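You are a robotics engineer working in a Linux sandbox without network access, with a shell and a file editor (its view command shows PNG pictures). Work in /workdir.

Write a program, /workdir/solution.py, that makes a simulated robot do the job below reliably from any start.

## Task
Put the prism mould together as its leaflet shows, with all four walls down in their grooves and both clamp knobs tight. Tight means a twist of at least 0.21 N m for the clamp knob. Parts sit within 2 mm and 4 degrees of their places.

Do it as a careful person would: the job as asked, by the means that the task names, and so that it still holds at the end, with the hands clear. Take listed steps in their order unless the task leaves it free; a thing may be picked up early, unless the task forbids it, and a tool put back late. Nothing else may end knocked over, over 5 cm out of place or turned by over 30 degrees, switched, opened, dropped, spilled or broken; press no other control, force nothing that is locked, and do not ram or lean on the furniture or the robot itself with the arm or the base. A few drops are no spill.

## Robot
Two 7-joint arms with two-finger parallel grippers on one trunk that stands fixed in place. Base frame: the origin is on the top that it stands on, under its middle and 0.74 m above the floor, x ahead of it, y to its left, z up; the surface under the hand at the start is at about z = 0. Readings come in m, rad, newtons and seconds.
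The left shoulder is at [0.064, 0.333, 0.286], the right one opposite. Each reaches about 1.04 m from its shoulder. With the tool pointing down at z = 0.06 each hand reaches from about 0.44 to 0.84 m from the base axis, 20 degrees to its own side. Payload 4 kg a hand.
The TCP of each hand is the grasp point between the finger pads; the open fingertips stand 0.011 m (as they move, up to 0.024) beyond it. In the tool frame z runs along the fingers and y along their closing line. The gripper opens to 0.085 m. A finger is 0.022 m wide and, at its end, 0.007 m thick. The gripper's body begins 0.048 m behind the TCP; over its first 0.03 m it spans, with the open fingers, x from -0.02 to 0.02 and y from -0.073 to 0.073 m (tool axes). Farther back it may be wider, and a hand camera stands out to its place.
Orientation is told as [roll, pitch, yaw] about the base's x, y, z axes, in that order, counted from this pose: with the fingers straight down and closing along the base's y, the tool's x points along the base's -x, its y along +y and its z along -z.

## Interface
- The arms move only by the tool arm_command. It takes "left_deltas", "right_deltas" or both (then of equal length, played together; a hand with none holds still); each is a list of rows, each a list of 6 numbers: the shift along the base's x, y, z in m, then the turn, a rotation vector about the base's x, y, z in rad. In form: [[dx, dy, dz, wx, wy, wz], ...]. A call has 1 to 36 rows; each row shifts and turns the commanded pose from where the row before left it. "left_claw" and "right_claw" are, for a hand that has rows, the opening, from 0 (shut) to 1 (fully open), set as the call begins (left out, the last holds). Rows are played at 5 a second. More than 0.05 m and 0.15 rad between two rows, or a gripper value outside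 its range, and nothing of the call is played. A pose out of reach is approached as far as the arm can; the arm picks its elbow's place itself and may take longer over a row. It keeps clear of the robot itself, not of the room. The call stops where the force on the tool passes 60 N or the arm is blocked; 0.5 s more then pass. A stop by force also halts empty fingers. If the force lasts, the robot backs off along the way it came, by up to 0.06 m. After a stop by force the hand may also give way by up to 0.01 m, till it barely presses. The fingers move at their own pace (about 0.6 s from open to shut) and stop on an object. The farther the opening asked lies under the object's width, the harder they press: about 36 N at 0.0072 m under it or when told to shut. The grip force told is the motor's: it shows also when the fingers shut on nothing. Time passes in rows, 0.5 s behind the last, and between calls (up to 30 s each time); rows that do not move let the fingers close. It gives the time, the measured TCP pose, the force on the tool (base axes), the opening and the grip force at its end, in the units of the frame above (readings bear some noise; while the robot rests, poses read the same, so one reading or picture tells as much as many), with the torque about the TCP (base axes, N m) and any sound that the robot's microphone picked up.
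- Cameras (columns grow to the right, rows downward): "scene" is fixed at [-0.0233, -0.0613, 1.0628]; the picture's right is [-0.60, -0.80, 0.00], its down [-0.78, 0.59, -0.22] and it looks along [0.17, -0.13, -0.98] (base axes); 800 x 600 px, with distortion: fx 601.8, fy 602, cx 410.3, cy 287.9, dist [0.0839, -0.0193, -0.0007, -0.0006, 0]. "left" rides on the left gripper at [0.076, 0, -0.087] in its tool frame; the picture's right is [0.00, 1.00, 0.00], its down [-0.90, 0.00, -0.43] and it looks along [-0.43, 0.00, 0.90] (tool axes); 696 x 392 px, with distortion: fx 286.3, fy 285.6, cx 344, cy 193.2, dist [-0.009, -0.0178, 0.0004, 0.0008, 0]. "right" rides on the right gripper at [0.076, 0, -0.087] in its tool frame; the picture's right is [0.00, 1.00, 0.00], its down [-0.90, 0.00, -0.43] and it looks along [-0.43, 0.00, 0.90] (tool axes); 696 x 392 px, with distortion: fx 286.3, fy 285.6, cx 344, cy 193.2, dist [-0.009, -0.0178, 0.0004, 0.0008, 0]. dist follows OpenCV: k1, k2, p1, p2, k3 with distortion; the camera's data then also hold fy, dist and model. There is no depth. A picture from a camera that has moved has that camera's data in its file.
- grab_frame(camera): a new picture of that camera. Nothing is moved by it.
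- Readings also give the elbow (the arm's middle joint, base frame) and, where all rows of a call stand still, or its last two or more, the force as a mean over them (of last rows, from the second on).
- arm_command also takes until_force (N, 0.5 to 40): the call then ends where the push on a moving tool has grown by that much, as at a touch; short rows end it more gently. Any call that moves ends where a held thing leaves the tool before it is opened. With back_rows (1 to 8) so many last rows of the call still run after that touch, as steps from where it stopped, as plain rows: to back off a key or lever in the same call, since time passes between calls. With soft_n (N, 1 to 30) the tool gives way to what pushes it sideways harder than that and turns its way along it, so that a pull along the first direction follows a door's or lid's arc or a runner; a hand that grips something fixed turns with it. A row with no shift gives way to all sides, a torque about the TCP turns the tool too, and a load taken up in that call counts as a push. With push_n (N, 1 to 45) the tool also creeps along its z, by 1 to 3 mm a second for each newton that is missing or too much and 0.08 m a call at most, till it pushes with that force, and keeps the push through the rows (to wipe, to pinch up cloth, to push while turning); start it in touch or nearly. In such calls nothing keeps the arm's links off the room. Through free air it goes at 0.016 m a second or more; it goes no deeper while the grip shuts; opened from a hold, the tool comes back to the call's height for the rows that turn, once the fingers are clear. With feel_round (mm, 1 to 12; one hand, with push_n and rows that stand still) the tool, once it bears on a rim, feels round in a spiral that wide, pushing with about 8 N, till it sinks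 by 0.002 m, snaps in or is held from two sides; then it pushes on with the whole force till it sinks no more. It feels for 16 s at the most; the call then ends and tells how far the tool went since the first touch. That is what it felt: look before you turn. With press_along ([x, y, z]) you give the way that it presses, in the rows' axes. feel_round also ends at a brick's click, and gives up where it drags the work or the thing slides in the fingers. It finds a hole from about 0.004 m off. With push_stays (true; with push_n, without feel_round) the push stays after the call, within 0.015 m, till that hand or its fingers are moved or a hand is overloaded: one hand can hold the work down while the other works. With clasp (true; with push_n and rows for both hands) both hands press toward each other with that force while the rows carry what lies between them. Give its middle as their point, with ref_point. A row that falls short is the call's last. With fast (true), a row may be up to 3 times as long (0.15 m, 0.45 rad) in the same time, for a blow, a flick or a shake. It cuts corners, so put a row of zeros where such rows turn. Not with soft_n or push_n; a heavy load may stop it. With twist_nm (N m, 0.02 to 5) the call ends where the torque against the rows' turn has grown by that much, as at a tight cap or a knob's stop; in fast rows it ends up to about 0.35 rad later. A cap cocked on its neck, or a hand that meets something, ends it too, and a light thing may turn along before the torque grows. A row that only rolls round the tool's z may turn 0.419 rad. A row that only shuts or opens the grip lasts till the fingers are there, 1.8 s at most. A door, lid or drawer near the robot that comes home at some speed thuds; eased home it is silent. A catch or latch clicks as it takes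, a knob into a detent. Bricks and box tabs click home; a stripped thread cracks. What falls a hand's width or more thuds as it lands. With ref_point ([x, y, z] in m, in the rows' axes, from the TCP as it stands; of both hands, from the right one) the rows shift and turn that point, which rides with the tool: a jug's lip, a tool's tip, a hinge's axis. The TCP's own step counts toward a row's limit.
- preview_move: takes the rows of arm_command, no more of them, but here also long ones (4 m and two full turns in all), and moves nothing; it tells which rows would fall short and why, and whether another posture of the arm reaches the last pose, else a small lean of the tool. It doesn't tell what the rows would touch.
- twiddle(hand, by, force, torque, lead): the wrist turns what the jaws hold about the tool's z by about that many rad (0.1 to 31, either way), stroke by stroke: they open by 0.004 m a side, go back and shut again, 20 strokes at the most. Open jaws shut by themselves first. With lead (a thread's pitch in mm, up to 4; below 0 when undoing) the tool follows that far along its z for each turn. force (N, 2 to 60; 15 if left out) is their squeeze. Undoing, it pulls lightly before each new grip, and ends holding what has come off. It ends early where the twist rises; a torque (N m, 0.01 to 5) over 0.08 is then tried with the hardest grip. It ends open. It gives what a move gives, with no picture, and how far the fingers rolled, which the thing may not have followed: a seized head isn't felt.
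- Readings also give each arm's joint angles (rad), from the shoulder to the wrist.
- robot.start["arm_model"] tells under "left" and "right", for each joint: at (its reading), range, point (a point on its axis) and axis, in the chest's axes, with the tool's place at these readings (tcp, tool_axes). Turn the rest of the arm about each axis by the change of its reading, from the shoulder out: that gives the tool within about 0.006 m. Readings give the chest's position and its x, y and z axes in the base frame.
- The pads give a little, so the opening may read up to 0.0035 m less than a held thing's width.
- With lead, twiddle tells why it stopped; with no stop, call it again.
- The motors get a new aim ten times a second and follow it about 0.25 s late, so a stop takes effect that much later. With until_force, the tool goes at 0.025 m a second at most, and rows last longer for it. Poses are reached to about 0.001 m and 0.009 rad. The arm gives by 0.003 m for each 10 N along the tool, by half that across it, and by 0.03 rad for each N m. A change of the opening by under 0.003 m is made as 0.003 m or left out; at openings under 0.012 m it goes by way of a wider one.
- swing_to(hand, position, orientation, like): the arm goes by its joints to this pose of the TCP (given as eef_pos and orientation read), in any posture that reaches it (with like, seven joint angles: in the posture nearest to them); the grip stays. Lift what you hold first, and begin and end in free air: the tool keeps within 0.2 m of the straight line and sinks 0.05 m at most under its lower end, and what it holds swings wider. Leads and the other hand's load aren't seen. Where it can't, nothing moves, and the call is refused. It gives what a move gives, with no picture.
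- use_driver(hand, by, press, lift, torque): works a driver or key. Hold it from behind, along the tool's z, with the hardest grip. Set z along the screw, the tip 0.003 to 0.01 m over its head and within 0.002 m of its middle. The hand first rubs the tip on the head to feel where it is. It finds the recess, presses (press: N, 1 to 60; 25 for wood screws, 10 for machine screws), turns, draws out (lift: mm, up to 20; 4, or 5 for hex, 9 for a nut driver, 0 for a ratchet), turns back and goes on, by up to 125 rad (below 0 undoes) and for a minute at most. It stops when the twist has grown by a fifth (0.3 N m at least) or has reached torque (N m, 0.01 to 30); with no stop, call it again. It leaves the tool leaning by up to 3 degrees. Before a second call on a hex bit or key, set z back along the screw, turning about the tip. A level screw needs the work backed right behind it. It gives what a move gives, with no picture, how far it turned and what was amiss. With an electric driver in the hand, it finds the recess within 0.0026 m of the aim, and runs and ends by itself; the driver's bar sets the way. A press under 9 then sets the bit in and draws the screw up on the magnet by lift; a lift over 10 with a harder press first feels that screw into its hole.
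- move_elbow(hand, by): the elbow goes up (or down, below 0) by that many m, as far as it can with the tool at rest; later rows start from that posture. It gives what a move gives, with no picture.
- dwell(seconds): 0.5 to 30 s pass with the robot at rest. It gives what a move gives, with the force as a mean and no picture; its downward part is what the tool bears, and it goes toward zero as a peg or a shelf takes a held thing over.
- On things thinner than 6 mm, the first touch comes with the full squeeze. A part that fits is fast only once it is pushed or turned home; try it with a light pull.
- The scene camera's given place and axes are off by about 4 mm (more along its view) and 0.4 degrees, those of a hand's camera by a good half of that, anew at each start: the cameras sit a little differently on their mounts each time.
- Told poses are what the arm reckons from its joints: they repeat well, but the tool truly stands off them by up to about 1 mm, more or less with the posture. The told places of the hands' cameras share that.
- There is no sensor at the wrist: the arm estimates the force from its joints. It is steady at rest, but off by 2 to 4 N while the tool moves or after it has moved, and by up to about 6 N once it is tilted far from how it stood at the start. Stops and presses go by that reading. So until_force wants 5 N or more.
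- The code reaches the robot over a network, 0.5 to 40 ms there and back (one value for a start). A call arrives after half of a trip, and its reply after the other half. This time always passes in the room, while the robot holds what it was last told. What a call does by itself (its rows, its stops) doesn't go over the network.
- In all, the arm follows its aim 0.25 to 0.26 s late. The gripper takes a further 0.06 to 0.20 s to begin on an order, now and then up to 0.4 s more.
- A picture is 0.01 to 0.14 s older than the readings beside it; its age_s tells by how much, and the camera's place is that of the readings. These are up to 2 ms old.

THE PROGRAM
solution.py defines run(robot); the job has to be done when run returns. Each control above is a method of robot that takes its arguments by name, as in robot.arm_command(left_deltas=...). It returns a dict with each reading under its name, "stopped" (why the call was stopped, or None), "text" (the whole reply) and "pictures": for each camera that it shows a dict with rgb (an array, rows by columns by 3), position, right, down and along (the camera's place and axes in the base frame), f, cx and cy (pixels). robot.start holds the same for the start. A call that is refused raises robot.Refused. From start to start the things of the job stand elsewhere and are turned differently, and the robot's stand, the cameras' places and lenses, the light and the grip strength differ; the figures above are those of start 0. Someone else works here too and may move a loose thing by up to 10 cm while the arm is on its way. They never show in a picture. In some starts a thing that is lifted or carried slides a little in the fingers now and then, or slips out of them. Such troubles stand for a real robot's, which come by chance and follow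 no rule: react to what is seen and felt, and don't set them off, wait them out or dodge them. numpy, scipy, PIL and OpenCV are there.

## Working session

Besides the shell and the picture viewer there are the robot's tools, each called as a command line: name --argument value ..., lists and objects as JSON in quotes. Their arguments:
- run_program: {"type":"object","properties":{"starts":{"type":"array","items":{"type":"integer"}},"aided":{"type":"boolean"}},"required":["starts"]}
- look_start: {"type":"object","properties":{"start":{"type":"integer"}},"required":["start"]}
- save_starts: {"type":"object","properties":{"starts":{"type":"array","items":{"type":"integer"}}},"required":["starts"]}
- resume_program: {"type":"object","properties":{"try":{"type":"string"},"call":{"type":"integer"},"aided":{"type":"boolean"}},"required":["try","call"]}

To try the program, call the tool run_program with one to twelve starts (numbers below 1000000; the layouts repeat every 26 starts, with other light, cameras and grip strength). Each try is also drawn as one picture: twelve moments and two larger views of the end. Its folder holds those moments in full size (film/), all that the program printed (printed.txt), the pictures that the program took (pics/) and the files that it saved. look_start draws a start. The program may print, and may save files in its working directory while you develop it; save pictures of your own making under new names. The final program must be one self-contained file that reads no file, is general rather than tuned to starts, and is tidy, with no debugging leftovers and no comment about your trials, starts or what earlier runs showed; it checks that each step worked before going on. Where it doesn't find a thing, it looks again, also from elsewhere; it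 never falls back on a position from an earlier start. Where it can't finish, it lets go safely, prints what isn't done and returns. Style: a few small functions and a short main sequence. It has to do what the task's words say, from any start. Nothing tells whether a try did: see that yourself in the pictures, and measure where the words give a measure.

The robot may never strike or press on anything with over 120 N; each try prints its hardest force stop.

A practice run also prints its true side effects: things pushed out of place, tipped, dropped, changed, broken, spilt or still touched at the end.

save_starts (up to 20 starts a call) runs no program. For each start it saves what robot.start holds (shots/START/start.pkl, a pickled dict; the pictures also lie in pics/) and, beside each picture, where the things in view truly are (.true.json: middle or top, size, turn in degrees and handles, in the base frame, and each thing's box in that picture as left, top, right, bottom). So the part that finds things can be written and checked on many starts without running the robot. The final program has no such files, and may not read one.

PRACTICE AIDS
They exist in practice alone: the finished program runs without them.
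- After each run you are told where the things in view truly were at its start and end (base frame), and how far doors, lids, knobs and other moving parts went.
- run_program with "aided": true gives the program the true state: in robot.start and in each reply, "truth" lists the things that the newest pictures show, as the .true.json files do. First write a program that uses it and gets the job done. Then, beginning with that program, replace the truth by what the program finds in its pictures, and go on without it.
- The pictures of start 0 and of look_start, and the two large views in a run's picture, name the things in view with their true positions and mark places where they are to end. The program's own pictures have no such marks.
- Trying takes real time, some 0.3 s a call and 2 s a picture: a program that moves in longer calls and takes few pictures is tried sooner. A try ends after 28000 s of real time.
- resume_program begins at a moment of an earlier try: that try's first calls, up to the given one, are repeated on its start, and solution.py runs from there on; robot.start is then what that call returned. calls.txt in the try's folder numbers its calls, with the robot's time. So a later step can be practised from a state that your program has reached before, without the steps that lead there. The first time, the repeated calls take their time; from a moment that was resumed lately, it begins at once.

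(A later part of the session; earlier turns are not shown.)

```bash
cd /workdir && cat src/d_shapes.py src/e_vision.py
```

```text
# ---------------------------------------------------------------- the things on the table

# Ranges of log brightness and of log yellowness, both counted from those of the table.
MATERIALS = {"table": (-0.35, 0.3, -0.035, 0.045), "steel": (-0.6, 0.6, -0.18, -0.07), "iron": (-0.9, -0.1, -0.19, -0.08),
             "blue": (-2, 0.5, -1, -0.19), "paper": (-0.25, 0.7, -0.14, -0.01), "mortar": (-0.25, 0.4, -0.1, -0.035),
             "print": (-1.2, 0.6, -0.17, -0.02), "wood": (-0.8, 0.2, 0.13, 0.4), "brass": (-2, 0.6, 0.14, 2), "black": (-3, -0.6, -0.2, 0.1)}


class Shape:
    """The model of a kind of thing: solids, points on its edges, coloured spots on its faces.

    Pieces are (material, low corner, high corner) in mm; round pieces are cylinders along z.
    `rests` are the poses in which the thing can lie on a level top.
    """

    def __init__(self, name, count, pieces, rests=(pose(),), rounded=False):
        self.name, self.count, self.rests, self.rounded = name, count, np.array(rests), rounded
        self.solids, edges, spots = [], [], []
        for material, *sizes in pieces:
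            low, high, *profile = (np.divide(size, 1000) for size in sizes)
            if rounded:
                inner = [0.64, 0.64, 1]
                self.solids += [box(pose(turn=k * np.pi / 6 * Z), low * inner, high * inner) for k in range(3)]
            else:
                self.solids.append(box(pose(), low, high))
            if material is not None:
                edge, spot = (cylinder_marks if rounded else box_marks)(low, high, *profile)
                edges += edge
                spots += [(*place, *normal, list(MATERIALS).index(material)) for place, normal in spot if material]
        self.edges, self.spots = RANDOM.permutation(np.array(edges)), np.array(spots)
        self.body = np.array(pieces[0][1:3]) / 1000
        self.middle = (self.edges[:, 0].min(0) + self.edges[:, 0].max(0)) / 2
        self.core = (np.linspace(0.05, 1.95, 19)[:, None] * self.middle if rounded
                     else self.body.mean(0) + np.linspace(-0.9, 0.9, 19)[:, None] * self.body[1] * X)

    def outline(self, eyes, count=None):
        """Edge points, their directions, and which of them show from each eye (in the thing's frame)."""
        points, ways, left, right = np.moveaxis(self.edges[:count and count * (1 + 4 * self.rounded)], 1, 0)
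        left, right = (eyes.reshape(-1, 3) @ normals.T - (points * normals).sum(1) for normals in (left, right))
        shown = (left * right <= 0).reshape(np.broadcast_shapes(eyes.shape, points.shape)[:-1])
        shown[shown] = ~screened(*(part[shown] for part in np.broadcast_arrays(eyes, points)), self.solids)
        return points, ways, shown


def spaced(length, pitch):
    count = int(np.clip(length / pitch, 1, 50))
    return (np.arange(count) + 0.5) / count


def box_marks(low, high):
    """Edge points (place, direction, no normals) and face spots (place, normal) of a box."""
    size, edges, spots = high - low, [], []
    for a, b, c in (X, Y, Z), (Y, Z, X), (Z, X, Y):
        edges += [(low + size * (t * a + i * b + j * c), a, 0 * a, 0 * a)
                  for t in spaced(np.sqrt(size @ a), 0.011) for i in (0, 1) for j in (0, 1) if size @ a > 0.002]
        spots += [(low + size * (i * a + s * b + t * c), (2 * i - 1) * a)
                  for i in (0, 1) for s in spaced(size @ b, size.max() / 7) for t in spaced(size @ c, size.max() / 7)
                  if min(size @ b, size @ c) > 0.005]
    return edges, spots


def cylinder_marks(low, high, lobes=0.0, chamfer=1e-4):
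    """The same for a cylinder along z with eight lobes; an edge shows where just one of its two facets does."""
    angles = np.linspace(0, 2 * np.pi, 48 if lobes else 24, endpoint=False)
    out = np.c_[np.cos(angles), np.sin(angles), 0 * angles]
    rim = out * (high[0] - lobes * np.cos(8 * angles))[:, None]
    rings = np.array([ring + height * Z for ring, height in zip(
        (0 * rim, rim - chamfer * out, rim, rim, rim - chamfer * out, 0 * rim),
        (low[2], low[2], low[2] + chamfer, high[2] - chamfer, high[2], high[2]))])
    around, along = np.roll(rings, -1, 1) - rings, np.diff(rings, axis=0)
    normals = unit(np.cross(around[1:] + around[:-1], along))
    edges, spots = [], []
    for k in range(len(angles)):
        edges += [(rings[i, k] + around[i, k] / 2, unit(around[i, k]), normals[i - 1, k], normals[i, k]) for i in range(1, 5)]
        edges += [(rings[2, k] + t * along[2, k], Z, normals[2, k - 1], normals[2, k]) for t in spaced(along[2, k, 2], 0.0025)]
        spots += [(rings[i, k] + t * along[i, k] + lobes * normals[i, k], normals[i, k])
                  for i, t in ((2, 0.2), (2, 0.5), (2, 0.8), (4, 0.5)) if k % (len(angles) // 12) == 0]
    return edges, spots


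class Grasps:
    """Ways to hold a part: the tool's pose in the part's frame before and after the pads square it, the width, a cost and a use.

    The use tells whether the part, held so, can be fitted, only be moved, or has to be passed to the other hand.
    """

    def __init__(self, entries, leeway=0.0):
        self.tools, self.squared, self.widths, self.costs, self.uses = (np.array(column) for column in zip(*entries))
        self.hands = np.array([np.vstack([hand_balls(width), hand_balls(width + JAW_PLAY)]) for width in self.widths])
        self.hands[..., 3] -= leeway


class Part(Shape):
    """A shape that is handled, with the turns that leave it the same and the depth over which it goes home.

    A hold is (width, attitude, place between the pads in mm, tilts about the closing line, cost). The first is the one to
    fit the part with, up to a tilt of `slant`; the hand may come to it with one of the `leans` across the part.
    """

    def __init__(self, *shape, holds, turns, slant, depth, push, proud, leans=(0,), rounded=False):
        super().__init__(*shape, rounded)
        self.turns = pose(self.middle) @ np.array(turns) @ pose(-self.middle)
        self.depth, self.push, self.proud = depth, push, proud
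        self.outer = np.vstack([self.edges[:50, 0], *([] if rounded else itertools.product(*self.body.T))])
        entries = []
        for number, (width, attitude, place, tilts, cost) in enumerate(holds):
            offsets, hand = [0] if rounded else [3, -20, 20, -40, 40][number > 0:], hand_balls(width + JAW_PLAY)
            for tilt, offset, lean, flip in itertools.product(tilts, offsets, [0] if number else leans, (0, np.pi)):
                tool = attitude @ pose(turn=flip * Z) @ pose(-offset / 1000 * X)
                tool = tool @ pose(turn=np.radians(tilt if rounded and not flip else -tilt) * Y) @ pose(PADS, DOWN)
                tool, squared = pose(np.divide(place, 1000)) @ [rolled(lean), pose()] @ tool
                if gaps(apply(tool, hand[:, :3]), hand[:, 3], self.solids) > 0.001 and not (lean and flip):
                    fitting = number == 0 and abs(tilt) <= slant and abs(offset) <= 20
                    end_on = rounded and abs(tool[2, :3] @ unit(EYE - PADS)) > 0.9
                    extra = (offset / 12) ** 2 + 4 * fitting * abs(tilt - tilts[0]) / slant + 3 * end_on + 2.5 * abs(lean) ** 0.5
                    entries.append((tool, squared, width, cost + extra, "fit" if fitting else "pass" if number and not rounded else "move"))
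        self.grasps = Grasps(entries)

    def nearest(self, frame, like):
        """Of the poses that show the part the same as this one, the nearest to another."""
        return frame @ self.turns[norm(difference(frame @ self.turns, like)).argmin()]


def rolled(degrees, height=0.0):
    return pose(height * Z, np.radians(degrees) * X)


TILTS = (12, 0, -12, -25, 25, -38, 38, -50, 50)
BASE = Shape("base", 1, [("iron", (-130, -100, 0), (130, 100, 10)), ("paper", (-45, -98, 5), (45, -86, 10.3)),
                         *((None, (x - r, y - r, 10), (x + r, y + r, top))
                           for x in (-105, 105) for y, r, top in ((0, 4, 27), (-33, 3, 20), (33, 3, 20)))])
PLATE = Part("end plate", 2, [("blue", (-88, -22, 0), (88, -14, 40)), ("blue", (-45, -14, 0), (45, 14, 6)),
                              *(("", (max(x - 19.5, -88), -25, 0), (min(x + 19.5, 88), -21.7, 39.8)) for x in range(-100, 101, 50))],
             [pose(), rolled(90, 0.025), rolled(-129.5, 0.0146), rolled(180, 0.04)],
             holds=[(0.011, pose(), (0, -19.5, 32.5), TILTS, 0), (0.04, rolled(90), (0, -23, 20), TILTS, 1),
                    (0.04, rolled(-90), (0, -12, 20), TILTS[:3], 1), (0.006, rolled(-90), (0, 3, 3), TILTS, 1),
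                    (0.039, rolled(180), (0, -5.5, 3), TILTS, 1)],
             turns=[pose()], slant=38, depth=0.017, push=14, proud=0.0035)
WALL = Part("wall", 4, [("steel", (-82.5, -4.85, 0), (82.5, 4.85, 40))], [pose(), rolled(90, 0.005)],
            holds=[(0.01, pose(), (0, 0, 27), TILTS, 0), (0.04, rolled(90), (0, -6.3, 20), [0], 1)],
            turns=[pose(turn=np.pi * axis) for axis in (0 * Z, Z, X, Y)], slant=38, depth=0.04, push=12, proud=0.005,
            leans=(0, -15, 15, -24, 24, -32, 32))
KNOB = Part("clamp knob", 2, [("black", (-15.1, -15.1, 46), (15.1, 15.1, 62), 0.9, 1.5), ("brass", (-8, -8, 0), (8, 8, 47))],
            [pose(), rolled(81, 0.008), rolled(180, 0.062), rolled(66, 0.008), rolled(100, 0.025)],
            holds=[(0.031, pose(), (0, 0, 55), (0, 2, 4, 6), 0),
                   *((0.031, pose(turn=lean * Z), (2, 0, 55), (32, 44, 56, 68, 80, 95, 110, 125, 140), 8 * abs(lean))
                     for lean in (0, -0.25, 0.25)),
                   (0.016, pose(), (4, 0, 24), (60, 72, 84, 96), 1),
                   (0.062, pose(turn=np.pi / 2 * Z) @ rolled(90), (5, 0, 31), [0], 3)],
            turns=[pose(turn=k * np.pi / 4 * Z) for k in range(8)], slant=6, depth=0.011, push=6, proud=0.0095, rounded=True)
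BLOCK = Shape("peg block", 1, [("wood", (-65, -25, 0), (65, 25, 12)), *((None, (x - 4, -4, 12), (x + 4, 4, 26)) for x in (-35, 35))])
PRISM = Shape("mortar prism", 3, [("mortar", (-80, -20, 0), (80, 20, 40))])
LEAFLET = Shape("leaflet", 1, [("print", (-210, 0, -3), (210, 297, 0)), (None, (-150, 60, -130), (150, 200, -3))], [rolled(62, 0.003)])
SHAPES = LEAFLET, BASE, PLATE, WALL, KNOB, BLOCK, PRISM


class Thing:
    """One thing, where it was last seen."""

    def __init__(self, shape, place):
        self.shape, self.pose = shape, place
        self.score, self.attempts, self.fitted, self.turned = 0.0, 0, False, 0.0

    @property
    def middle(self):
        return apply(self.pose, self.shape.middle[None])[0]

    @property
    def tumbled(self):
        """Whether it is not known to lie flat on the table."""
        return not np.isclose(self.shape.rests[:2, None, 2], (self.pose @ self.shape.turns)[:, 2], atol=0.002).all(-1).any()

    def distance(self, place):
        """The farthest that a point of this part is from where it would be at that place."""
        points = self.shape.core if self.shape.rounded else self.shape.outer
        return norm(apply(place @ self.shape.turns, points) - apply(self.pose, points)).max(1).min()

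    @property
    def solids(self):
        return [np.c_[solid[:, :4] @ inverse(self.pose), solid[:, 4:]] for solid in self.shape.solids]


# ---------------------------------------------------------------- pictures

BLEND = np.array([[1 / 3, 0.5], [1 / 3, 0.5], [1 / 3, -1]], np.float32)


def camera_pose(picture):
    axes = np.c_[picture["right"], picture["down"], picture["along"]]
    return pose(picture["position"], Rotation.from_matrix(axes).as_matrix())


class Lens:
    """A hand camera: its optics, how it truly sits on its mount and how it renders the table's colour."""

    def __init__(self, picture):
        self.focal, self.centre = np.array([picture["f"], picture["fy"]]), np.array([picture["cx"], picture["cy"]])
        self.size = np.array(picture["rgb"].shape[1::-1])
        matrix = np.c_[np.diag([*self.focal, 1])[:, :2], [*self.centre, 1]]
        self.maps = cv2.initUndistortRectifyMap(matrix, np.array(picture["dist"]), None, matrix, self.size.tolist(), cv2.CV_32FC1)
        self.grid = self.rays(np.stack(np.meshgrid(*(np.arange(1.5, n, 4) for n in self.size)), -1))
        self.mount_error, self.table_colours = np.zeros(6), []

    def rays(self, pixels):
        return unit(np.concatenate([(pixels - self.centre) / self.focal, np.ones_like(pixels[..., :1])], -1))

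    def pixels(self, points):
        return points[..., :2] / np.maximum(points[..., 2:], 1e-4) * self.focal + self.centre

    def read(self, image, pixels):
        """The image's values at these pixels; those outside it get the value of its rim."""
        pixels = np.clip(pixels + 0.5, 0, self.size - 1).astype(int)
        return image[pixels[..., 1], pixels[..., 0]]

    def unhidden(self, balls, hidden=False):
        """The part of the picture that these balls (in the camera's frame) leave free."""
        balls = balls[balls[:, 2] > balls[:, 3]]
        hidden = hidden | (self.grid @ balls[:, :3].T > np.sqrt(norm(balls[:, :3]) ** 2 - (balls[:, 3] + 0.002) ** 2)).any(-1)
        free = cv2.resize(np.uint8(~hidden), self.size.tolist(), interpolation=cv2.INTER_NEAREST) > 0
        return np.pad(free[5:-5, 5:-5], 5)


class View:
    """One picture, straightened, with its edges by direction and its materials."""

    def __init__(self, picture, lens, balls, solids):
        self.lens, self.told = lens, camera_pose(picture)
        rgb = cv2.remap(picture["rgb"], *lens.maps, cv2.INTER_CUBIC).astype(np.float32)
        self.light = cv2.GaussianBlur((rgb / 128) ** 2.2, (0, 0), 0.6)
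        self.colour = np.log(cv2.GaussianBlur(rgb, (0, 0), 1.0) + 8) @ BLEND
        ground = self.on_level(lens.grid, 0.02)
        self.free = lens.unhidden(balls, screened(self.told[:3, 3], ground, solids))
        ahead = self.colour[1::4, 1::4][self.free[1::4, 1::4] & (np.abs(ground - [0.35, -0.05, 0]) < [0.3, 0.45, 0.1]).all(-1)]
        if self.told[2, 3] > 0.3 and len(ahead) > 1000 or not lens.table_colours:
            ahead = ahead if len(ahead) > 1000 else self.colour[self.free]
            lens.table_colours.append(np.median(ahead[ahead[:, 1] > np.median(ahead[:, 1])], 0))
        self.edge_gaps = edge_distances(self.colour, self.free)

    @property
    def pose(self):
        return self.told @ pose(*np.split(self.lens.mount_error, 2))

    def lines(self):
        """The rays to both ends of each straight edge, either way round."""
        bright, yellow = cv2.split(np.uint8(np.clip(128 + [130, 300] * (self.colour - np.median(self.colour, (0, 1))), 0, 255)))
        blue = cv2.morphologyEx(255 * self.mask("blue"), cv2.MORPH_CLOSE, np.ones((9, 9)))
        found = [cv2.createLineSegmentDetector(scale=scale, quant=1.5).detect(layer)[0]
                 for layer, scale in ((bright, 0.8), (yellow, 0.8), (yellow, 0.35), (blue, 0.3))]
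        ends = np.concatenate([np.zeros((0, 1, 4))] + [lines for lines in found if lines is not None]).reshape(-1, 2, 2)
        ends = ends[(norm(ends[:, 1] - ends[:, 0]) > 18) & self.lens.read(self.free, ends.mean(1))]
        return self.lens.rays(np.vstack([ends, ends[:, ::-1]]))

    def patches(self, material, beside):
        """The rays to the middles of those patches of one material that lie nearest to another."""
        depth = cv2.GaussianBlur(cv2.distanceTransform(self.mask(material), cv2.DIST_L2, 5), (0, 0), 1.5)
        peaks = np.argwhere((depth > 1.5) & (depth == cv2.dilate(depth, np.ones((11, 11)))))
        order = (cv2.distanceTransform(1 - self.mask(beside), cv2.DIST_L2, 3)[tuple(peaks.T)] + 5) / depth[tuple(peaks.T)]
        return self.lens.rays(peaks[order.argsort()[:14], ::-1])

    def on_level(self, rays, height):
        """Where these rays of the camera meet a level plane."""
        camera = self.pose
        rays = rays @ camera[:3, :3].T
        return camera[:3, 3] + rays * ((camera[2, 3] - height) / np.maximum(-rays[..., 2], 0.05))[..., None]

    def is_material(self, colour, index):
        ranges, glare = np.array(list(MATERIALS.values()))[index], colour[..., 0] > 5.48
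        colour = colour - np.median(self.lens.table_colours, 0)
        return ((colour > ranges[..., ::2]) & (colour < ranges[..., 1::2])).all(-1) | (glare & (ranges[..., 1] > 0.55))

    def mask(self, material):
        return np.uint8(self.is_material(self.colour, list(MATERIALS).index(material)) & self.free)


def edge_distances(colour, free):
    """For each pixel and each of eight directions, the distance to the nearest edge that runs that way."""
    slopes = np.array([cv2.Sobel(colour, cv2.CV_32F, *order) for order in ((1, 0), (0, 1))]) * np.float32([125, 175])
    shading = np.array([cv2.GaussianBlur(slope, (0, 0), 4) for slope in slopes])
    crisp = np.clip(1 - (slopes * shading).sum(0) / ((slopes ** 2).sum(0) + 1e-6), 0, 1)
    slopes *= crisp * np.exp(np.minimum(colour[..., :1] - 5, 0) * 0.6)
    edges = (cv2.Canny(*np.int16(slopes[..., [0, 1, 1]]), 9, 18, L2gradient=True) > 0) & free
    doubled = ((slopes[1] - 1j * slopes[0]) ** 2).sum(-1)
    doubled = np.arctan2(*(cv2.blur(part, (3, 3)) for part in (doubled.imag, doubled.real)))
    layers = [cv2.distanceTransform(np.uint8(~(edges & (np.cos(doubled - k * np.pi / 4) > 0.72))), cv2.DIST_L2, 3) for k in range(8)]
    return np.uint8(np.minimum(np.dstack(layers) * 4, 255))


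def likeness(shape, poses, views, solids=(), slack=2.5, count=160):
    """For each pose: how well the pictures bear out its edges and its colours, and how much of it they show."""
    hits = shown = matched = tried = 0
    places, normals, materials = shape.spots[:, :3], shape.spots[:, 3:6], shape.spots[:, 6].astype(int)
    groups = materials[:, None] == np.unique(materials)
    for view in views:
        lens, local = view.lens, inverse(view.pose) @ poses
        eyes = -local[:, None, :3, 3] @ local[:, :3, :3]

        def in_sight(points):
            pixels = lens.pixels(apply(local, points))
            return pixels, lens.read(view.free, pixels) & ~screened(view.pose[:3, 3], apply(poses, points), solids)

        weight = np.clip(2.2 - 2.5 * norm(eyes - shape.middle), 0.01, 1)
        points, ways, facing = shape.outline(eyes, count)
        pixels, free = in_sight(points)
        run = lens.pixels(apply(local, points + 1e-4 * ways)) - pixels
        layer = np.round(np.arctan2(run[..., 1:], run[..., :1]) * 8 / np.pi).astype(int) % 8
        gap = np.take_along_axis(lens.read(view.edge_gaps, pixels), layer, -1)[..., 0] / 4
        share = weight * (facing & free) / (facing.sum(1, keepdims=True) + 1)
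        hits, shown = hits + (share * np.exp(-(gap / slack) ** 2)).sum(1), shown + share.sum(1)
        pixels, free = in_sight(places)
        free &= (poses[:, 2, :3] @ normals.T > (-0.1 if shape.rounded else 0.4)) & ((unit(eyes - places) * normals).sum(-1) > 0.25)
        share = weight * (free & ~screened(eyes, places, shape.solids))
        matched, tried = matched + (share * view.is_material(lens.read(view.colour, pixels), materials)) @ groups, tried + share @ groups
    return hits / (shown + 0.15), ((matched + 0.5) / (tried + 1)).min(1), shown


def guesses(shape, view, rests):
    """Poses that the picture suggests: a long edge on a straight line, or a knob's head or sleeve on a patch."""
    result = [np.zeros((0, 4, 4))]
    for rest in rests:
        if shape.rounded:
            for middle, materials in zip(apply(rest, np.outer([0.054, 0.024], Z)), itertools.permutations(("black", "brass"))):
                places = np.repeat(view.on_level(view.patches(*materials), middle[2]), 18, 0)
                result.append(level_poses(places, np.arange(len(places)) * np.pi / 9) @ pose(-middle) @ rest)
            continue
        corners = np.array(list(itertools.product(*shape.body.T)))
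        for pair in itertools.permutations(corners, 2):
            first, last = apply(rest, np.array(pair))
            if np.count_nonzero(pair[0] - pair[1]) == 1 and norm(last - first) > 0.1:
                ends = view.on_level(view.lines, np.array([first[2], last[2]]))
                run, edge = (ends[:, 1] - ends[:, 0]) @ [1, 1j, 0], (last - first) @ [1, 1j, 0]
                fits = (np.abs(run / edge) > 0.35) & (np.abs(run / edge) < 1.3)
                result.append(level_poses(ends[fits, 0], np.angle(run[fits] / edge)) @ pose(-first) @ rest)
    return np.concatenate(result)


def level_poses(places, angles):
    result = np.tile(np.eye(4), (len(places), 1, 1))
    result[:, 0, 0] = result[:, 1, 1] = np.cos(angles)
    result[:, 1, 0], result[:, 0, 1], result[:, :3, 3] = np.sin(angles), -np.sin(angles), places
    return result


def nudged(shape, frame, changes):
    """The pose shifted and turned about the thing's middle by each of these small changes."""
    changes = np.atleast_2d(changes)
    result = np.tile(frame @ pose(shape.middle), (len(changes), 1, 1))
    result[:, :3, :3] = Rotation.from_rotvec(changes[:, 3:]).as_matrix() @ frame[:3, :3]
    result[:, :3, 3] += changes[:, :3]
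    return result @ pose(-shape.middle)


def merit(shape, poses, views, solids=(), slack=2.5, count=160):
    edges, colours, _ = likeness(shape, poses, views, solids, slack, count)
    return edges * np.minimum(colours + 0.15, 1)


def best_of(shape, poses, views, solids, lead=0.0, slack=None):
    """The likeliest of some nearby poses: by their edges, or with some slack also by their colours.

    The first pose has a lead, and no other gains by showing less of the thing.
    """
    poses = np.array(poses)
    edges, colours, shown = likeness(shape, poses, views, solids, slack or 1.5, slack and 160)
    merits = edges * np.minimum(colours + (0.15 if slack else 1), 1) * np.minimum((shown + 0.15) / (shown[0] + 0.15), 1)
    merits[0] += lead
    return poses[merits.argmax()]


def climb(shape, frame, views, spread, solids):
    """A nearby pose of higher merit, by random trials in a narrowing range."""
    tries = 40 if len(views) > 2 else 200
    for scale in np.geomspace(1, 0.15, 5):
        changes = RANDOM.normal(0, 0.25 * scale * spread, (tries, 6))
        loose = np.r_[0 * Z, 0.4 * frame[:3, 2]] if shape.rounded else np.r_[spread[0] * frame[:2, 0], 0, 0 * Z]
        changes[::2] += RANDOM.normal(0, scale, (tries // 2, 1)) * loose
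        frame = best_of(shape, [frame, *nudged(shape, frame, changes)], views, solids, slack=2 + 2 * scale)
    return frame


def edge_matches(shape, frame, view, solids, reach):
    """Edge points of the model, each with the nearest edge in the picture: its pixel, normal and weight."""
    lens, local = view.lens, inverse(view.pose) @ frame
    points, ways, shown = shape.outline(inverse(local)[:3, 3])
    points, ways = points[shown], ways[shown]
    pixels = lens.pixels(apply(local, points))
    along = unit(lens.pixels(apply(local, points + 1e-4 * ways)) - pixels)
    across, apart = along @ [[0, 1], [-1, 0]], pixels[:, None] - pixels
    beside = np.abs((apart * across).sum(-1))
    crowded = ((beside > 0.7) & (beside < 3) & (norm(apart) < 6) & (np.abs(along @ along.T) > 0.9)).any(0)
    offsets = np.arange(-reach - 1, reach + 1.1, 0.5)
    comb = pixels[:, None] + offsets[:, None] * across[:, None]
    light = sum(cv2.remap(view.light, np.float32(comb + k * along[:, None]), None, cv2.INTER_CUBIC) for k in range(-2, 3))
    light = light / (light.mean(1, keepdims=True) + 0.5) @ BLEND * [1, 1.5]
    slope = norm(light[:, 2:] - light[:, :-2])
    before, peak, after = slope[:, :-2], slope[:, 1:-1], slope[:, 2:]
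    appeal = ((peak > before) & (peak >= after) & (peak > 0.035)) * np.sqrt(peak) * np.exp(-(offsets[2:-2] / reach) ** 2)
    best = np.arange(len(points)), appeal.argmax(1)
    offset = (offsets[2:-2] + 0.25 * (before - after) / (before - 2 * peak + after - 1e-9))[best]
    good = (appeal[best] > 0) & lens.read(view.free, pixels) & ~screened(view.pose[:3, 3], apply(frame, points), solids)
    weights = np.minimum(peak[best] / 0.15, 1) * np.where(crowded, 0.2, 1)
    return points[good], (pixels + offset[:, None] * across)[good], across[good], weights[good]


def fit(shape, frame, views, spread, solids=(), reaches=(5, 3, 2, 2), lenses=()):
    """The pose that lays the model's edges on those of the pictures; also finds the mounts of these lenses."""
    spread = np.r_[spread, [0.002, 0.002, 0.002, 0.004, 0.004, 0.004] * len(lenses)] + 1e-7
    state = np.concatenate([np.zeros(6)] + [lens.mount_error for lens in lenses])

    def adopt(values):
        for lens, error in zip(lenses, values[6:].reshape(-1, 6)):
            lens.mount_error = error
        return nudged(shape, frame, values[:6])[0]

    def misses(values):
        place = adopt(values)
        return np.concatenate([((view.lens.pixels(apply(inverse(view.pose) @ place, points)) - pixels) * across).sum(1)
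                               for view, (points, pixels, across, _) in zip(views, matches)])

    for reach in reaches:
        matches = [edge_matches(shape, adopt(state), view, solids, reach) for view in views]
        miss, trust, step = misses(state), np.concatenate([match[3] for match in matches]), 0 * state
        rates = np.array([misses(state + 1e-5 * axis) - miss for axis in np.eye(len(state))]) / 1e-5
        for _ in range(8):
            weighted = rates * trust / (1 + ((miss + step @ rates) / (0.2 * reach)) ** 2)
            step = -np.linalg.solve(weighted @ rates.T + np.diag(spread ** -2), weighted @ miss + state / spread ** 2)
        state = state + step
    return adopt(state)


def refine(shape, frame, views, spread, solids=()):
    """The pose fitted to the pictures; it leaves its neighbourhood only for a clearly better one."""
    found = [fit(shape, start, views, spread / 4, solids, (4, 2, 2)) for start in (frame, climb(shape, frame, views, spread, solids))]
    return best_of(shape, found, views, solids, lead=0.02 + 2 * norm(found[1][:3, 3] - found[0][:3, 3]))
```

```bash
cd /workdir && cat src/f_arm.py src/g_cell.py
```

```text
# ---------------------------------------------------------------- one arm

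ESCAPES = np.array([(0, 0, 0.075)] + [(aside * np.cos(angle), aside * np.sin(angle), up) for angle in np.arange(12) * np.pi / 6
                                      for aside, up in ((0.03, 0.075), (0.07, 0.07), (0.1, 0.03), (0.13, 0.005))])


class Setback(Exception):
    """A step did not work out and has to be taken up anew."""


class Arm:
    """One arm with its gripper and camera. `aim` is the pose that the robot was last told."""

    def __init__(self, cell, name):
        self.cell, self.name = cell, name
        self.chain = Chain(cell.reply["arm_model"][name], cell.reply["chest position"])
        self.aim, self.opening, self.load = self.tool, OPEN, None
        picture = cell.reply["pictures"][name]
        self.lens, self.camera = Lens(picture), inverse(self.tool) @ camera_pose(picture)
        self.foot = self.chain.points[0] * [1, 1, 0]
        self.rest = np.array([1.3 * np.sign(self.foot[1] * self.chain.axes[0, 2]), 0.05, 0, 1.55, 0, 1.4, 0])

    def read(self, reading):
        return np.array(self.cell.reply[f"{self.name}_{reading}"])

    @property
    def tool(self):
        return pose(self.read("eef_pos"), Rotation.from_euler("xyz", self.read("orientation")).as_matrix() @ DOWN)

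    @property
    def posture(self):
        return self.read("joint angles")

    @property
    def other(self):
        return next(arm for arm in self.cell.arms if arm is not self)

    @property
    def balls(self):
        return self.load.balls if self.load else hand_balls(self.opening)

    def solids(self, posture, loaded=True):
        """The arm in this posture, as an obstacle for the other one."""
        places, _, tool = (part[0] for part in self.chain.forward(posture))
        held = Thing(self.load.thing.shape, tool @ inverse(self.load.grasp)).solids if self.load and loaded else []
        return [rod(places[1], places[3], 0.07), rod(places[3], places[5], 0.06), *held,
                box(tool, (0, 0, -0.3), (0, 0, -0.095), 0.047), box(tool, (-0.06, -0.04, -0.17), (0.105, 0.04, -0.08)),
                box(tool, (-0.02, -0.072, -0.095), (0.02, 0.072, -0.04)), box(tool, (-0.013, -0.045, -0.04), (0.013, 0.045, 0.02))]

    def obstacles(self, *but):
        """All that the arm must keep clear of, with the other one parked."""
        return self.cell.solids(*but) + self.other.solids(self.other.rest)

    def clearance(self, postures, balls, solids, aloft=True):
        """For each posture, the least gap between the arm with these hand balls and anything else."""
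        links, radii = link_balls(self.chain, postures)
        hand = apply(self.chain.forward(postures)[2], balls[..., :3])
        itself = (norm(hand[:, :, None] - links[:, None, :3]) - balls[..., 3:] - radii[:3]).min((1, 2))
        floor = ground_value(self.cell.floor, hand) if aloft else 0
        return np.min([gaps(hand, balls[..., 3], solids, floor), gaps(links, radii, solids, 0.1) - 0.01, itself], 0)

    def way_out(self, posture, balls, solids, rise=0.012):
        """The shifts that lead the hand from a posture up into the open, and the posture at their end."""
        tool, shifts = self.chain.forward(posture)[2], [rise * Z]
        for _ in range(3):
            postures, tools = np.tile(posture, (len(ESCAPES), 1)), np.repeat(tool, len(ESCAPES), 0)
            harm = 0.03 * norm(ESCAPES[:, :2])
            for share in np.linspace(0, 1, 9):
                tools[:, :3, 3] = tool[0, :3, 3] + shifts[-1] + share * ESCAPES
                postures, exact = self.chain.follow(postures, tools)
                room = self.clearance(postures, balls, solids, False)
                harm += np.maximum(0.008 - room, 0) + (room < 0) + 0.05 * ~exact + 0.1 * np.maximum(0.04 - self.chain.margin(postures), 0)
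            room = self.clearance(postures, balls, solids)
            best = np.argmin(harm + 0.2 * np.maximum(0.025 - room, 0))
            posture, shifts = postures[best], shifts + [shifts[-1] + ESCAPES[best]]
            if room[best] > 0.012:
                break
        return shifts[not shifts[1][:2].any():], posture

    def call(self, control, **arguments):
        try:
            self.cell.reply = getattr(self.cell.robot, control)(**arguments)
        except self.cell.robot.Refused as refusal:
            raise Setback(f"the {self.name} arm refused a move: {refusal}") from None
        return self.cell.reply["stopped"] or ""

    def swing(self, posture, halvings=3):
        """Go to a posture by the joints; a swing that is refused is made in halves."""
        target = self.chain.forward(posture)[2][0]
        try:
            stopped = self.call("swing_to", hand=self.name, position=target[:3, 3].tolist(), like=posture.tolist(),
                                orientation=Rotation.from_matrix(target[:3, :3] @ DOWN).as_euler("xyz").tolist())
        except Setback:
            if not halvings:
                raise
            for stage in (self.posture + posture) / 2, posture:
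                self.swing(stage, halvings - 1)
            return
        self.aim = self.tool if stopped else target
        if stopped or np.abs(self.posture - posture).max() > 0.6:
            raise Setback(f"the {self.name} arm did not get there: {stopped or 'it took another posture'}")

    def travel(self, goal):
        """Go to a posture by a way that keeps clear of everything known."""
        self.withdraw()
        solids = self.cell.solids() + self.other.solids(self.other.posture)
        way = route(self.chain, self.posture, goal, lambda postures: self.clearance(postures, self.balls, solids))
        if way is None:
            raise Setback(f"no free way for the {self.name} arm")
        for posture in way:
            self.swing(posture)

    def park(self):
        if np.abs(self.posture - self.rest)[:6].max() > 0.05:
            self.travel(np.r_[self.rest[:6], np.clip(self.posture[6], -1.5, 1.5)])

    def play(self, rows, **options):
        return self.call("arm_command", **{f"{self.name}_deltas": np.asarray(rows, float).tolist()}, **options)

    def move(self, target, step=0.02, touch=None):
        """Go straight to a pose; with `touch`, only till that force is felt or the tool is held up. Tells whether it was."""
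        start, change = self.aim, difference(self.aim, target)
        count = int(np.clip(np.ceil(max(norm(change[:3]) / step, norm(change[3:]) / 0.1)), 1, 36))
        stopped = self.play([change / count] * count, **({"until_force": touch} if touch else {}))
        share = change[:3] @ (self.tool - start)[:3, 3] / (change[:3] @ change[:3] + 1e-9)
        if "as much as was asked" in stopped:
            self.aim = moved(start, share * change[:3], np.clip(share, 0, 1) * change[3:])
            return True
        self.aim = self.tool if stopped else target
        if stopped or "out of reach" in self.cell.reply["text"] and norm(difference(target, self.tool) * np.repeat([1, 0.1], 3)) > 0.003:
            raise Setback(f"the {self.name} arm was stopped: {stopped or 'it fell short'}")
        held_up = touch and (1 - share) * norm(change[:3]) > 0.004
        if held_up:
            self.move(moved(target, (share - 1) * change[:3]))
        return bool(held_up)

    def lower(self, height, force):
        """Go down toward a height till the load bears with this force, and tell how far above it the tool then stands."""
        self.move(moved(self.aim, (height - 0.012 - self.aim[2, 3]) * Z), 0.002, force)
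        return self.tool[2, 3] - height

    def wiggle(self, axes, depth):
        """Sink slowly while swaying along two level axes, so that a load which bears on a rim slips in."""
        shares = np.linspace(0, 1, 73)[:, None]
        sway = np.clip(np.sin(2 * np.pi * shares * [3.5, 9]) * [1.5, 1], [-0.8, -1], [0.8, 1])
        sway *= np.interp(shares, [0, 0.1, 0.8, 1], [0, 0.0018, 0.003, 0.002])
        for shifts in np.split(np.diff(np.c_[sway, -depth * shares ** 0.7] @ axes.T, axis=0), 2):
            if self.play(np.c_[shifts, 0 * shifts]):
                self.aim = self.tool
                raise Setback(f"the {self.name} arm was stopped")
        self.aim = moved(self.aim, -depth * Z)

    def feel_round(self):
        """Find the hole beside which the load bears."""
        self.play(np.zeros((5, 6)), push_n=10, feel_round=3, press_along=[0, 0, -1])
        self.aim = self.tool

    def twiddle(self, by, **options):
        stopped = self.call("twiddle", hand=self.name, by=by, **options)
        self.aim, self.opening = self.tool, float(self.read("width"))
        return stopped

    def grip(self, opening):
        self.opening = float(np.clip(opening, 0, OPEN))
        self.play(np.zeros((1, 6)), **{f"{self.name}_claw": self.opening / OPEN})

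    def enter(self, target, shifts):
        """Go to a pose backward along its way out, feeling for anything in the way."""
        for shift in [*shifts[::-1], 0 * Z]:
            if self.move(moved(target, shift), touch=10):
                raise Setback(f"the {self.name} hand met something on its way")

    def withdraw(self):
        """Lift the hand into the open, unless it is there."""
        solids, start = self.cell.solids() + self.other.solids(self.other.posture), self.aim
        if self.clearance(self.posture, self.balls, solids) < 0.008:
            rise = self.load.thing.shape.depth + 0.006 if self.load and self.load.sunk else 0.012
            for shift in self.way_out(self.posture, self.balls, solids, rise)[0]:
                if self.move(moved(start, shift), touch=20):
                    raise Setback(f"the {self.name} hand is held back")
        if self.load:
            self.load.sunk = False


# ---------------------------------------------------------------- what is where

LEVEL = np.array([0.01, 0.01, 0, 0, 0, 0.15])
TUMBLED = np.array([0.012, 0.012, 0.006, 0.3, 0.3, 0.6])
STANDING = np.array([0.003, 0.003, 0.0006, 0.0015, 0.0015, 0.02])
UNMOVED = np.array([1.2e-4, 1.2e-4, 2e-4, 0.001, 0.001, 0.001])
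SURE = 0.45
LOW_FLOOR, HIGH_FLOOR = 0.055, 0.28
PITCH = 0.02
GROUND = np.stack(np.meshgrid(np.arange(-0.4, 1.1, PITCH), np.arange(-1.1, 1.1, PITCH), [0.0], indexing="ij"), -1)[:, :, 0]


def ground_value(layer, points):
    cell = np.clip(np.round((points - GROUND[0, 0])[..., :2] / PITCH).astype(int), 0, np.subtract(layer.shape, 1))
    return layer[cell[..., 0], cell[..., 1]]


def laid_flat(shape, frame):
    """The nearest pose in which the thing lies on the table."""
    frame = frame @ shape.turns[((frame @ shape.turns)[:, 2, :3] @ shape.rests[:, 2, :3].T).max(1).argmax()]
    rest = shape.rests[(shape.rests[:, 2, :3] @ frame[2, :3]).argmax()]
    flat = pose(turn=np.arctan2(frame[1, 0], frame[0, 0]) * Z) @ rest
    return moved(flat, ((frame - flat) @ [*shape.middle, 1])[:3] * [1, 1, 0])


class Cell:
    """The robot and all that it has seen.

    `views` are the pictures since anything last moved; `floor` maps the height over which the hands travel.
    """

    def __init__(self, robot):
        self.robot, self.reply = robot, robot.start
        self.arms = [Arm(self, name) for name in HANDS]
        self.things, self.views, self.last_seen = [], [], None
        self.seen, self.bare = np.zeros((2, *GROUND.shape[:2]))
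        self.floor = np.full(self.seen.shape, HIGH_FLOOR)
        self.body = MAST + [rod(arm.foot + low * Z, arm.foot + high * Z, radius) for arm in self.arms
                            for low, high, radius in ((0, 0.2, 0.047), (0.255, 0.286, 0.072))]
        for arm in self.arms:
            self.snap(arm, robot.start)

    def of(self, shape):
        return [thing for thing in self.things if thing.shape is shape]

    def lacking(self, shape):
        return shape.count - len(self.of(shape))

    def solids(self, *but):
        return self.body + [solid for thing in self.things if thing not in but for solid in thing.solids]

    def screens(self, *but):
        """The main solids of the things, which may hide others."""
        return [thing.solids[0] for thing in self.things + [arm.load.thing for arm in self.arms if arm.load] if thing not in but]

    @property
    def table(self):
        """Which cells of the ground lie within the table's outline."""
        bare = cv2.morphologyEx(np.uint8(self.bare > 0.5 * self.seen + 0.03), cv2.MORPH_OPEN, np.ones((3, 3)))
        _, patches, stats, _ = cv2.connectedComponentsWithStats(bare)
        cells = np.argwhere((stats[patches, cv2.CC_STAT_AREA] > 40) & (bare > 0))
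        return cv2.fillConvexPoly(0 * bare, cv2.convexHull(np.int32(cells[:, ::-1])), 1) if len(cells) else 0 * bare + 1

    def snap(self, arm, reply=None):
        if reply is None:
            arm.call("dwell", seconds=0.5)
        picture = (reply or self.robot.grab_frame(camera=arm.name))["pictures"][arm.name]
        balls = hand_balls(arm.read("width"))
        balls[:, :3] = apply(inverse(arm.camera @ pose(*np.split(arm.lens.mount_error, 2))), balls[:, :3])
        view = View(picture, arm.lens, balls, self.body + arm.solids(arm.posture)[:2] + arm.other.solids(arm.other.posture))
        local = apply(inverse(view.pose), GROUND)
        pixels = arm.lens.pixels(local)
        view.covers = arm.lens.read(view.free, pixels) * np.clip(2.1 - 2.5 * norm(local), 0, 1) * ~screened(view.pose[:3, 3], GROUND + 0.012 * Z, self.screens())
        self.seen += view.covers
        self.bare += view.covers * view.is_material(arm.lens.read(view.colour, pixels), list(MATERIALS).index("table"))
        self.views = self.views[-15:] + [view]
        return view

    def look(self, arm, points, distance, unlike=(), but=None):
        """Bring this hand's camera to where it sees most of the points, from a new side, and take a picture."""
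        arm.other.park()
        count = 400
        turns = Rotation.from_rotvec(RANDOM.normal(0, 0.35, (count, 3)) * [1, 1, 0]) * Rotation.from_euler(
            "xz", np.c_[[np.pi - 0.2] * count, RANDOM.uniform(0, 2 * np.pi, count)])
        cameras = np.tile(np.eye(4), (count, 1, 1))
        cameras[:, :3, :3] = turns.as_matrix()
        cameras[:, :3, 3] = RANDOM.choice(points, count) - turns.apply([0, -0.2, 1]) * distance * RANDOM.uniform(0.95, 1.25, (count, 1))
        local = (points - cameras[:, None, :3, 3]) @ cameras[:, :3, :3]
        framed = (np.abs(local[..., :2] + [0, 0.22] * local[..., 2:]) < [1.1, 0.4] * local[..., 2:]).all(-1)
        gain = (framed * ~screened(cameras[:, None, :3, 3], points, self.solids(but)) * np.minimum(1.2 * distance / norm(local), 1) ** 3).mean(1)
        for view in unlike:
            change = difference(view.pose, cameras)
            gain *= np.minimum(norm(change[:, :3]) / distance + 0.2, 1) * np.minimum(0.4 * norm(change[:, 3:]) + 0.2, 1)
        postures, index = arm.chain.solve(cameras @ inverse(arm.camera), np.array([-0.5, 0, 0.5]))
        gain = gain[index] / (8 + np.abs(postures - arm.posture).max(1)) * (arm.chain.margin(postures) > 0.1)
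        gain *= arm.clearance(postures, arm.balls, arm.obstacles()) > 0.03
        for best in np.argsort(-gain)[:20:5]:
            with contextlib.suppress(Setback):
                if gain[best] > 0:
                    arm.travel(postures[best])
                    return self.snap(arm)
        return self.snap(arm)

    def scan(self, arm, centre=None, radius=2.0):
        """Look at the least seen part of the table on this arm's side, or of a patch of it."""
        need = cv2.dilate(self.table, np.ones((5, 5))) * np.exp(-2 * sum(view.covers for view in self.views))
        need = need * (norm(GROUND - arm.foot) < 0.9) * (gaps(GROUND[..., None, :], 0, self.body) > 0.01) + 1e-9
        if centre is None:
            need *= np.where(norm(GROUND - arm.foot) < norm(GROUND - arm.other.foot) + 0.1, 1, 0.3)
        else:
            need *= np.exp(-(norm(GROUND - centre) / radius) ** 4)
        points = RANDOM.choice(GROUND.reshape(-1, 3), 150, p=need.ravel() / need.sum())
        return self.look(arm, points + 0.02 * Z, min(0.15 + radius, 0.44), [] if centre is None else self.views[-2:])

    def settle(self, thing, views, fallen=False):
        """Fit a thing's pose to the pictures, and note how well they bear it out."""
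        shape, screens = thing.shape, self.screens(thing)
        views = [view for view in views if likeness(shape, thing.pose[None], [view], screens)[2] > 0.02] or views
        thing.pose = flat = refine(shape, thing.pose, views, TUMBLED if fallen else LEVEL, screens)
        if fallen and thing.distance(laid_flat(shape, thing.pose)) < 0.008:
            flat = refine(shape, laid_flat(shape, thing.pose), views, LEVEL, screens)
        scores = merit(shape, np.array([thing.pose, flat]), views, screens)
        thing.pose, thing.score = (flat, scores[1]) if scores[1] > scores[0] - 0.06 else (thing.pose, scores[0])
        return thing

    def candidates(self, shape, fallen):
        """The likeliest places of things of one kind in the fresh pictures."""
        table, screens, poses = cv2.blur(np.float32(self.table), (5, 5)), self.screens(), []
        rests = shape.rests if fallen or shape.rounded else shape.rests[:1]
        rests = [pose(height * Z) @ rest for rest in rests for height in ((0, 0.01, 0.05) if fallen else (0,))]
        for view in self.views:
            tried = guesses(shape, view, rests)
            feet = apply(tried, np.outer(shape.body[:, 0], X))
            tried = tried[(ground_value(table, feet) > 0.3).all(1) & (gaps(apply(tried, shape.core), 0, self.solids()) > 0)]
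            poses += list(tried[np.argsort(-merit(shape, tried, [view], screens, 3.5, 40))[:40]])
        poses = np.reshape(poses, (-1, 4, 4))
        promise, cores = merit(shape, poses, self.views, screens, 3.5), apply(poses, shape.core)
        for _ in range(self.lacking(shape) + 5):
            if promise.max(initial=0) > 0.12:
                best = promise.argmax()
                thing = self.settle(Thing(shape, poses[best]), self.views, fallen or shape.rounded)
                thing.score *= 0.6 + 0.4 * ground_value(table, thing.middle)
                promise *= np.clip(norm(cores - cores[best]).mean(1) / 0.04 - 0.2, 0, 1)
                promise[gaps(cores, 0, thing.solids) < 0.003] *= np.clip(2.5 - 4 * thing.score, 0, 0.7) if shape is WALL else 0.6
                yield thing

    def detect(self, shapes, fallen=False):
        """Add the things of these kinds that the fresh pictures show and that are not known yet."""
        found = [thing for shape in shapes if self.lacking(shape) and self.views for thing in self.candidates(shape, fallen)]
        for thing in sorted(found, key=lambda thing: -thing.score):
            if thing.score > SURE and self.lacking(thing.shape) and gaps(apply(thing.pose, thing.shape.core), 0, self.solids()) > 0:
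                self.things.append(thing)

    def confirm(self, thing, arm):
        """Take a picture and fit the thing to it; forget the thing if it is not there."""
        view = self.snap(arm)
        if likeness(thing.shape, thing.pose[None], [view], self.screens(thing))[2] < 0.15:
            return
        agreeing = [old for old in self.views[:-1] if merit(thing.shape, thing.pose[None], [old], self.screens(thing)) > SURE]
        before, fallen = thing.middle, thing.tumbled or thing.shape.rounded
        if self.settle(thing, [view], fallen).score < 0.8 * SURE:
            self.things.remove(thing)
            self.views, self.last_seen = [view], before
            raise Setback(f"the {thing.shape.name} is not where it was")
        if norm(thing.middle - before) < 0.006:
            self.settle(thing, agreeing[-4 if fallen else -1:] + [view], fallen)

    def locate_base(self, views, lenses=()):
        """Fit the base, and with it the fitted parts, to these pictures; a small change is believed only in part."""
        base = self.of(BASE)[0]
        seen = fit(BASE, base.pose, views, STANDING, self.screens(base), (6, 3, 2, 2), lenses)
        if not lenses and np.abs(apply(seen - base.pose, BASE.body)).max() < 0.003:
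            seen = fit(BASE, base.pose, views, UNMOVED, self.screens(base))
        seen = pose(seen[:3, 3] * [1, 1, 0], np.arctan2(seen[1, 0], seen[0, 0]) * Z) @ inverse(base.pose)
        for thing in self.things:
            if thing.fitted or thing is base:
                thing.pose = seen @ thing.pose

    def on_base(self, thing):
        return gaps(apply(thing.pose, thing.shape.core) * [1, 1, 0], 0.005, self.of(BASE)[0].solids[:1]) < 0

    def calibrate(self, arm):
        """Find how the camera sits on the hand, from pictures of the base with the wrist rolled three ways."""
        arm.other.park()
        middle = self.of(BASE)[0].middle
        leans = RANDOM.normal(0, 0.2, (60, 3)) * [1, 1, 0]
        postures, index = arm.chain.solve([pose(middle, lean) @ pose(0.12 * Z, DOWN) for lean in leans])
        postures[:, 6] = np.copysign(2.1, arm.posture[6])
        room = arm.clearance(postures, swept(arm.balls), arm.obstacles())
        cost = 5 * norm(leans[index]) + awkwardness(arm, postures) + 200 * np.maximum(0.03 - room, 0)
        arm.travel(postures[cost.argmin()])
        views, roll = [self.snap(arm)], -np.copysign(2.1, arm.posture[6]) * arm.chain.forward(arm.posture)[1][0, 6]
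        for _ in range(2):
            arm.move(moved(arm.aim, 0 * Z, roll))
            views.append(self.snap(arm))
        for _ in range(2):
            self.locate_base(views, [arm.lens])

    def survey(self):
        """Look the table over from high up, set both cameras by the base, and find the things."""
        for _ in range(3):
            if self.lacking(BASE) or self.lacking(LEAFLET):
                self.sweep()
                self.detect([LEAFLET, BASE])
        if self.lacking(BASE) or self.lacking(LEAFLET):
            raise Setback("the base or the leaflet was not found")
        self.floor[cv2.dilate(self.table, np.ones((11, 11))) > 0] = LOW_FLOOR
        for arm in self.arms:
            self.calibrate(arm)
        self.detect(SHAPES)

    def sweep(self):
        for arm in self.arms[::-1]:
            for _ in range(4):
                self.scan(arm)

    def loose(self, shape):
        return [thing for thing in self.of(shape) if not thing.fitted]

    def search(self, shape):
        """Look for a missing part: around the place where one was last seen, then farther and farther off."""
        known = len(self.of(shape))
        self.detect([shape], True)
        for radius in (0.12, 0.15, 0.3, 0.3, 2, 2):
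            if len(self.of(shape)) > known:
                break
            if radius < 1 and self.last_seen is not None:
                self.scan(min(self.arms, key=lambda arm: abs(norm(self.last_seen - arm.foot) - 0.5)), self.last_seen, radius)
                self.detect([shape], True)
            elif radius > 1:
                self.sweep()
                self.detect([shape], True)
```

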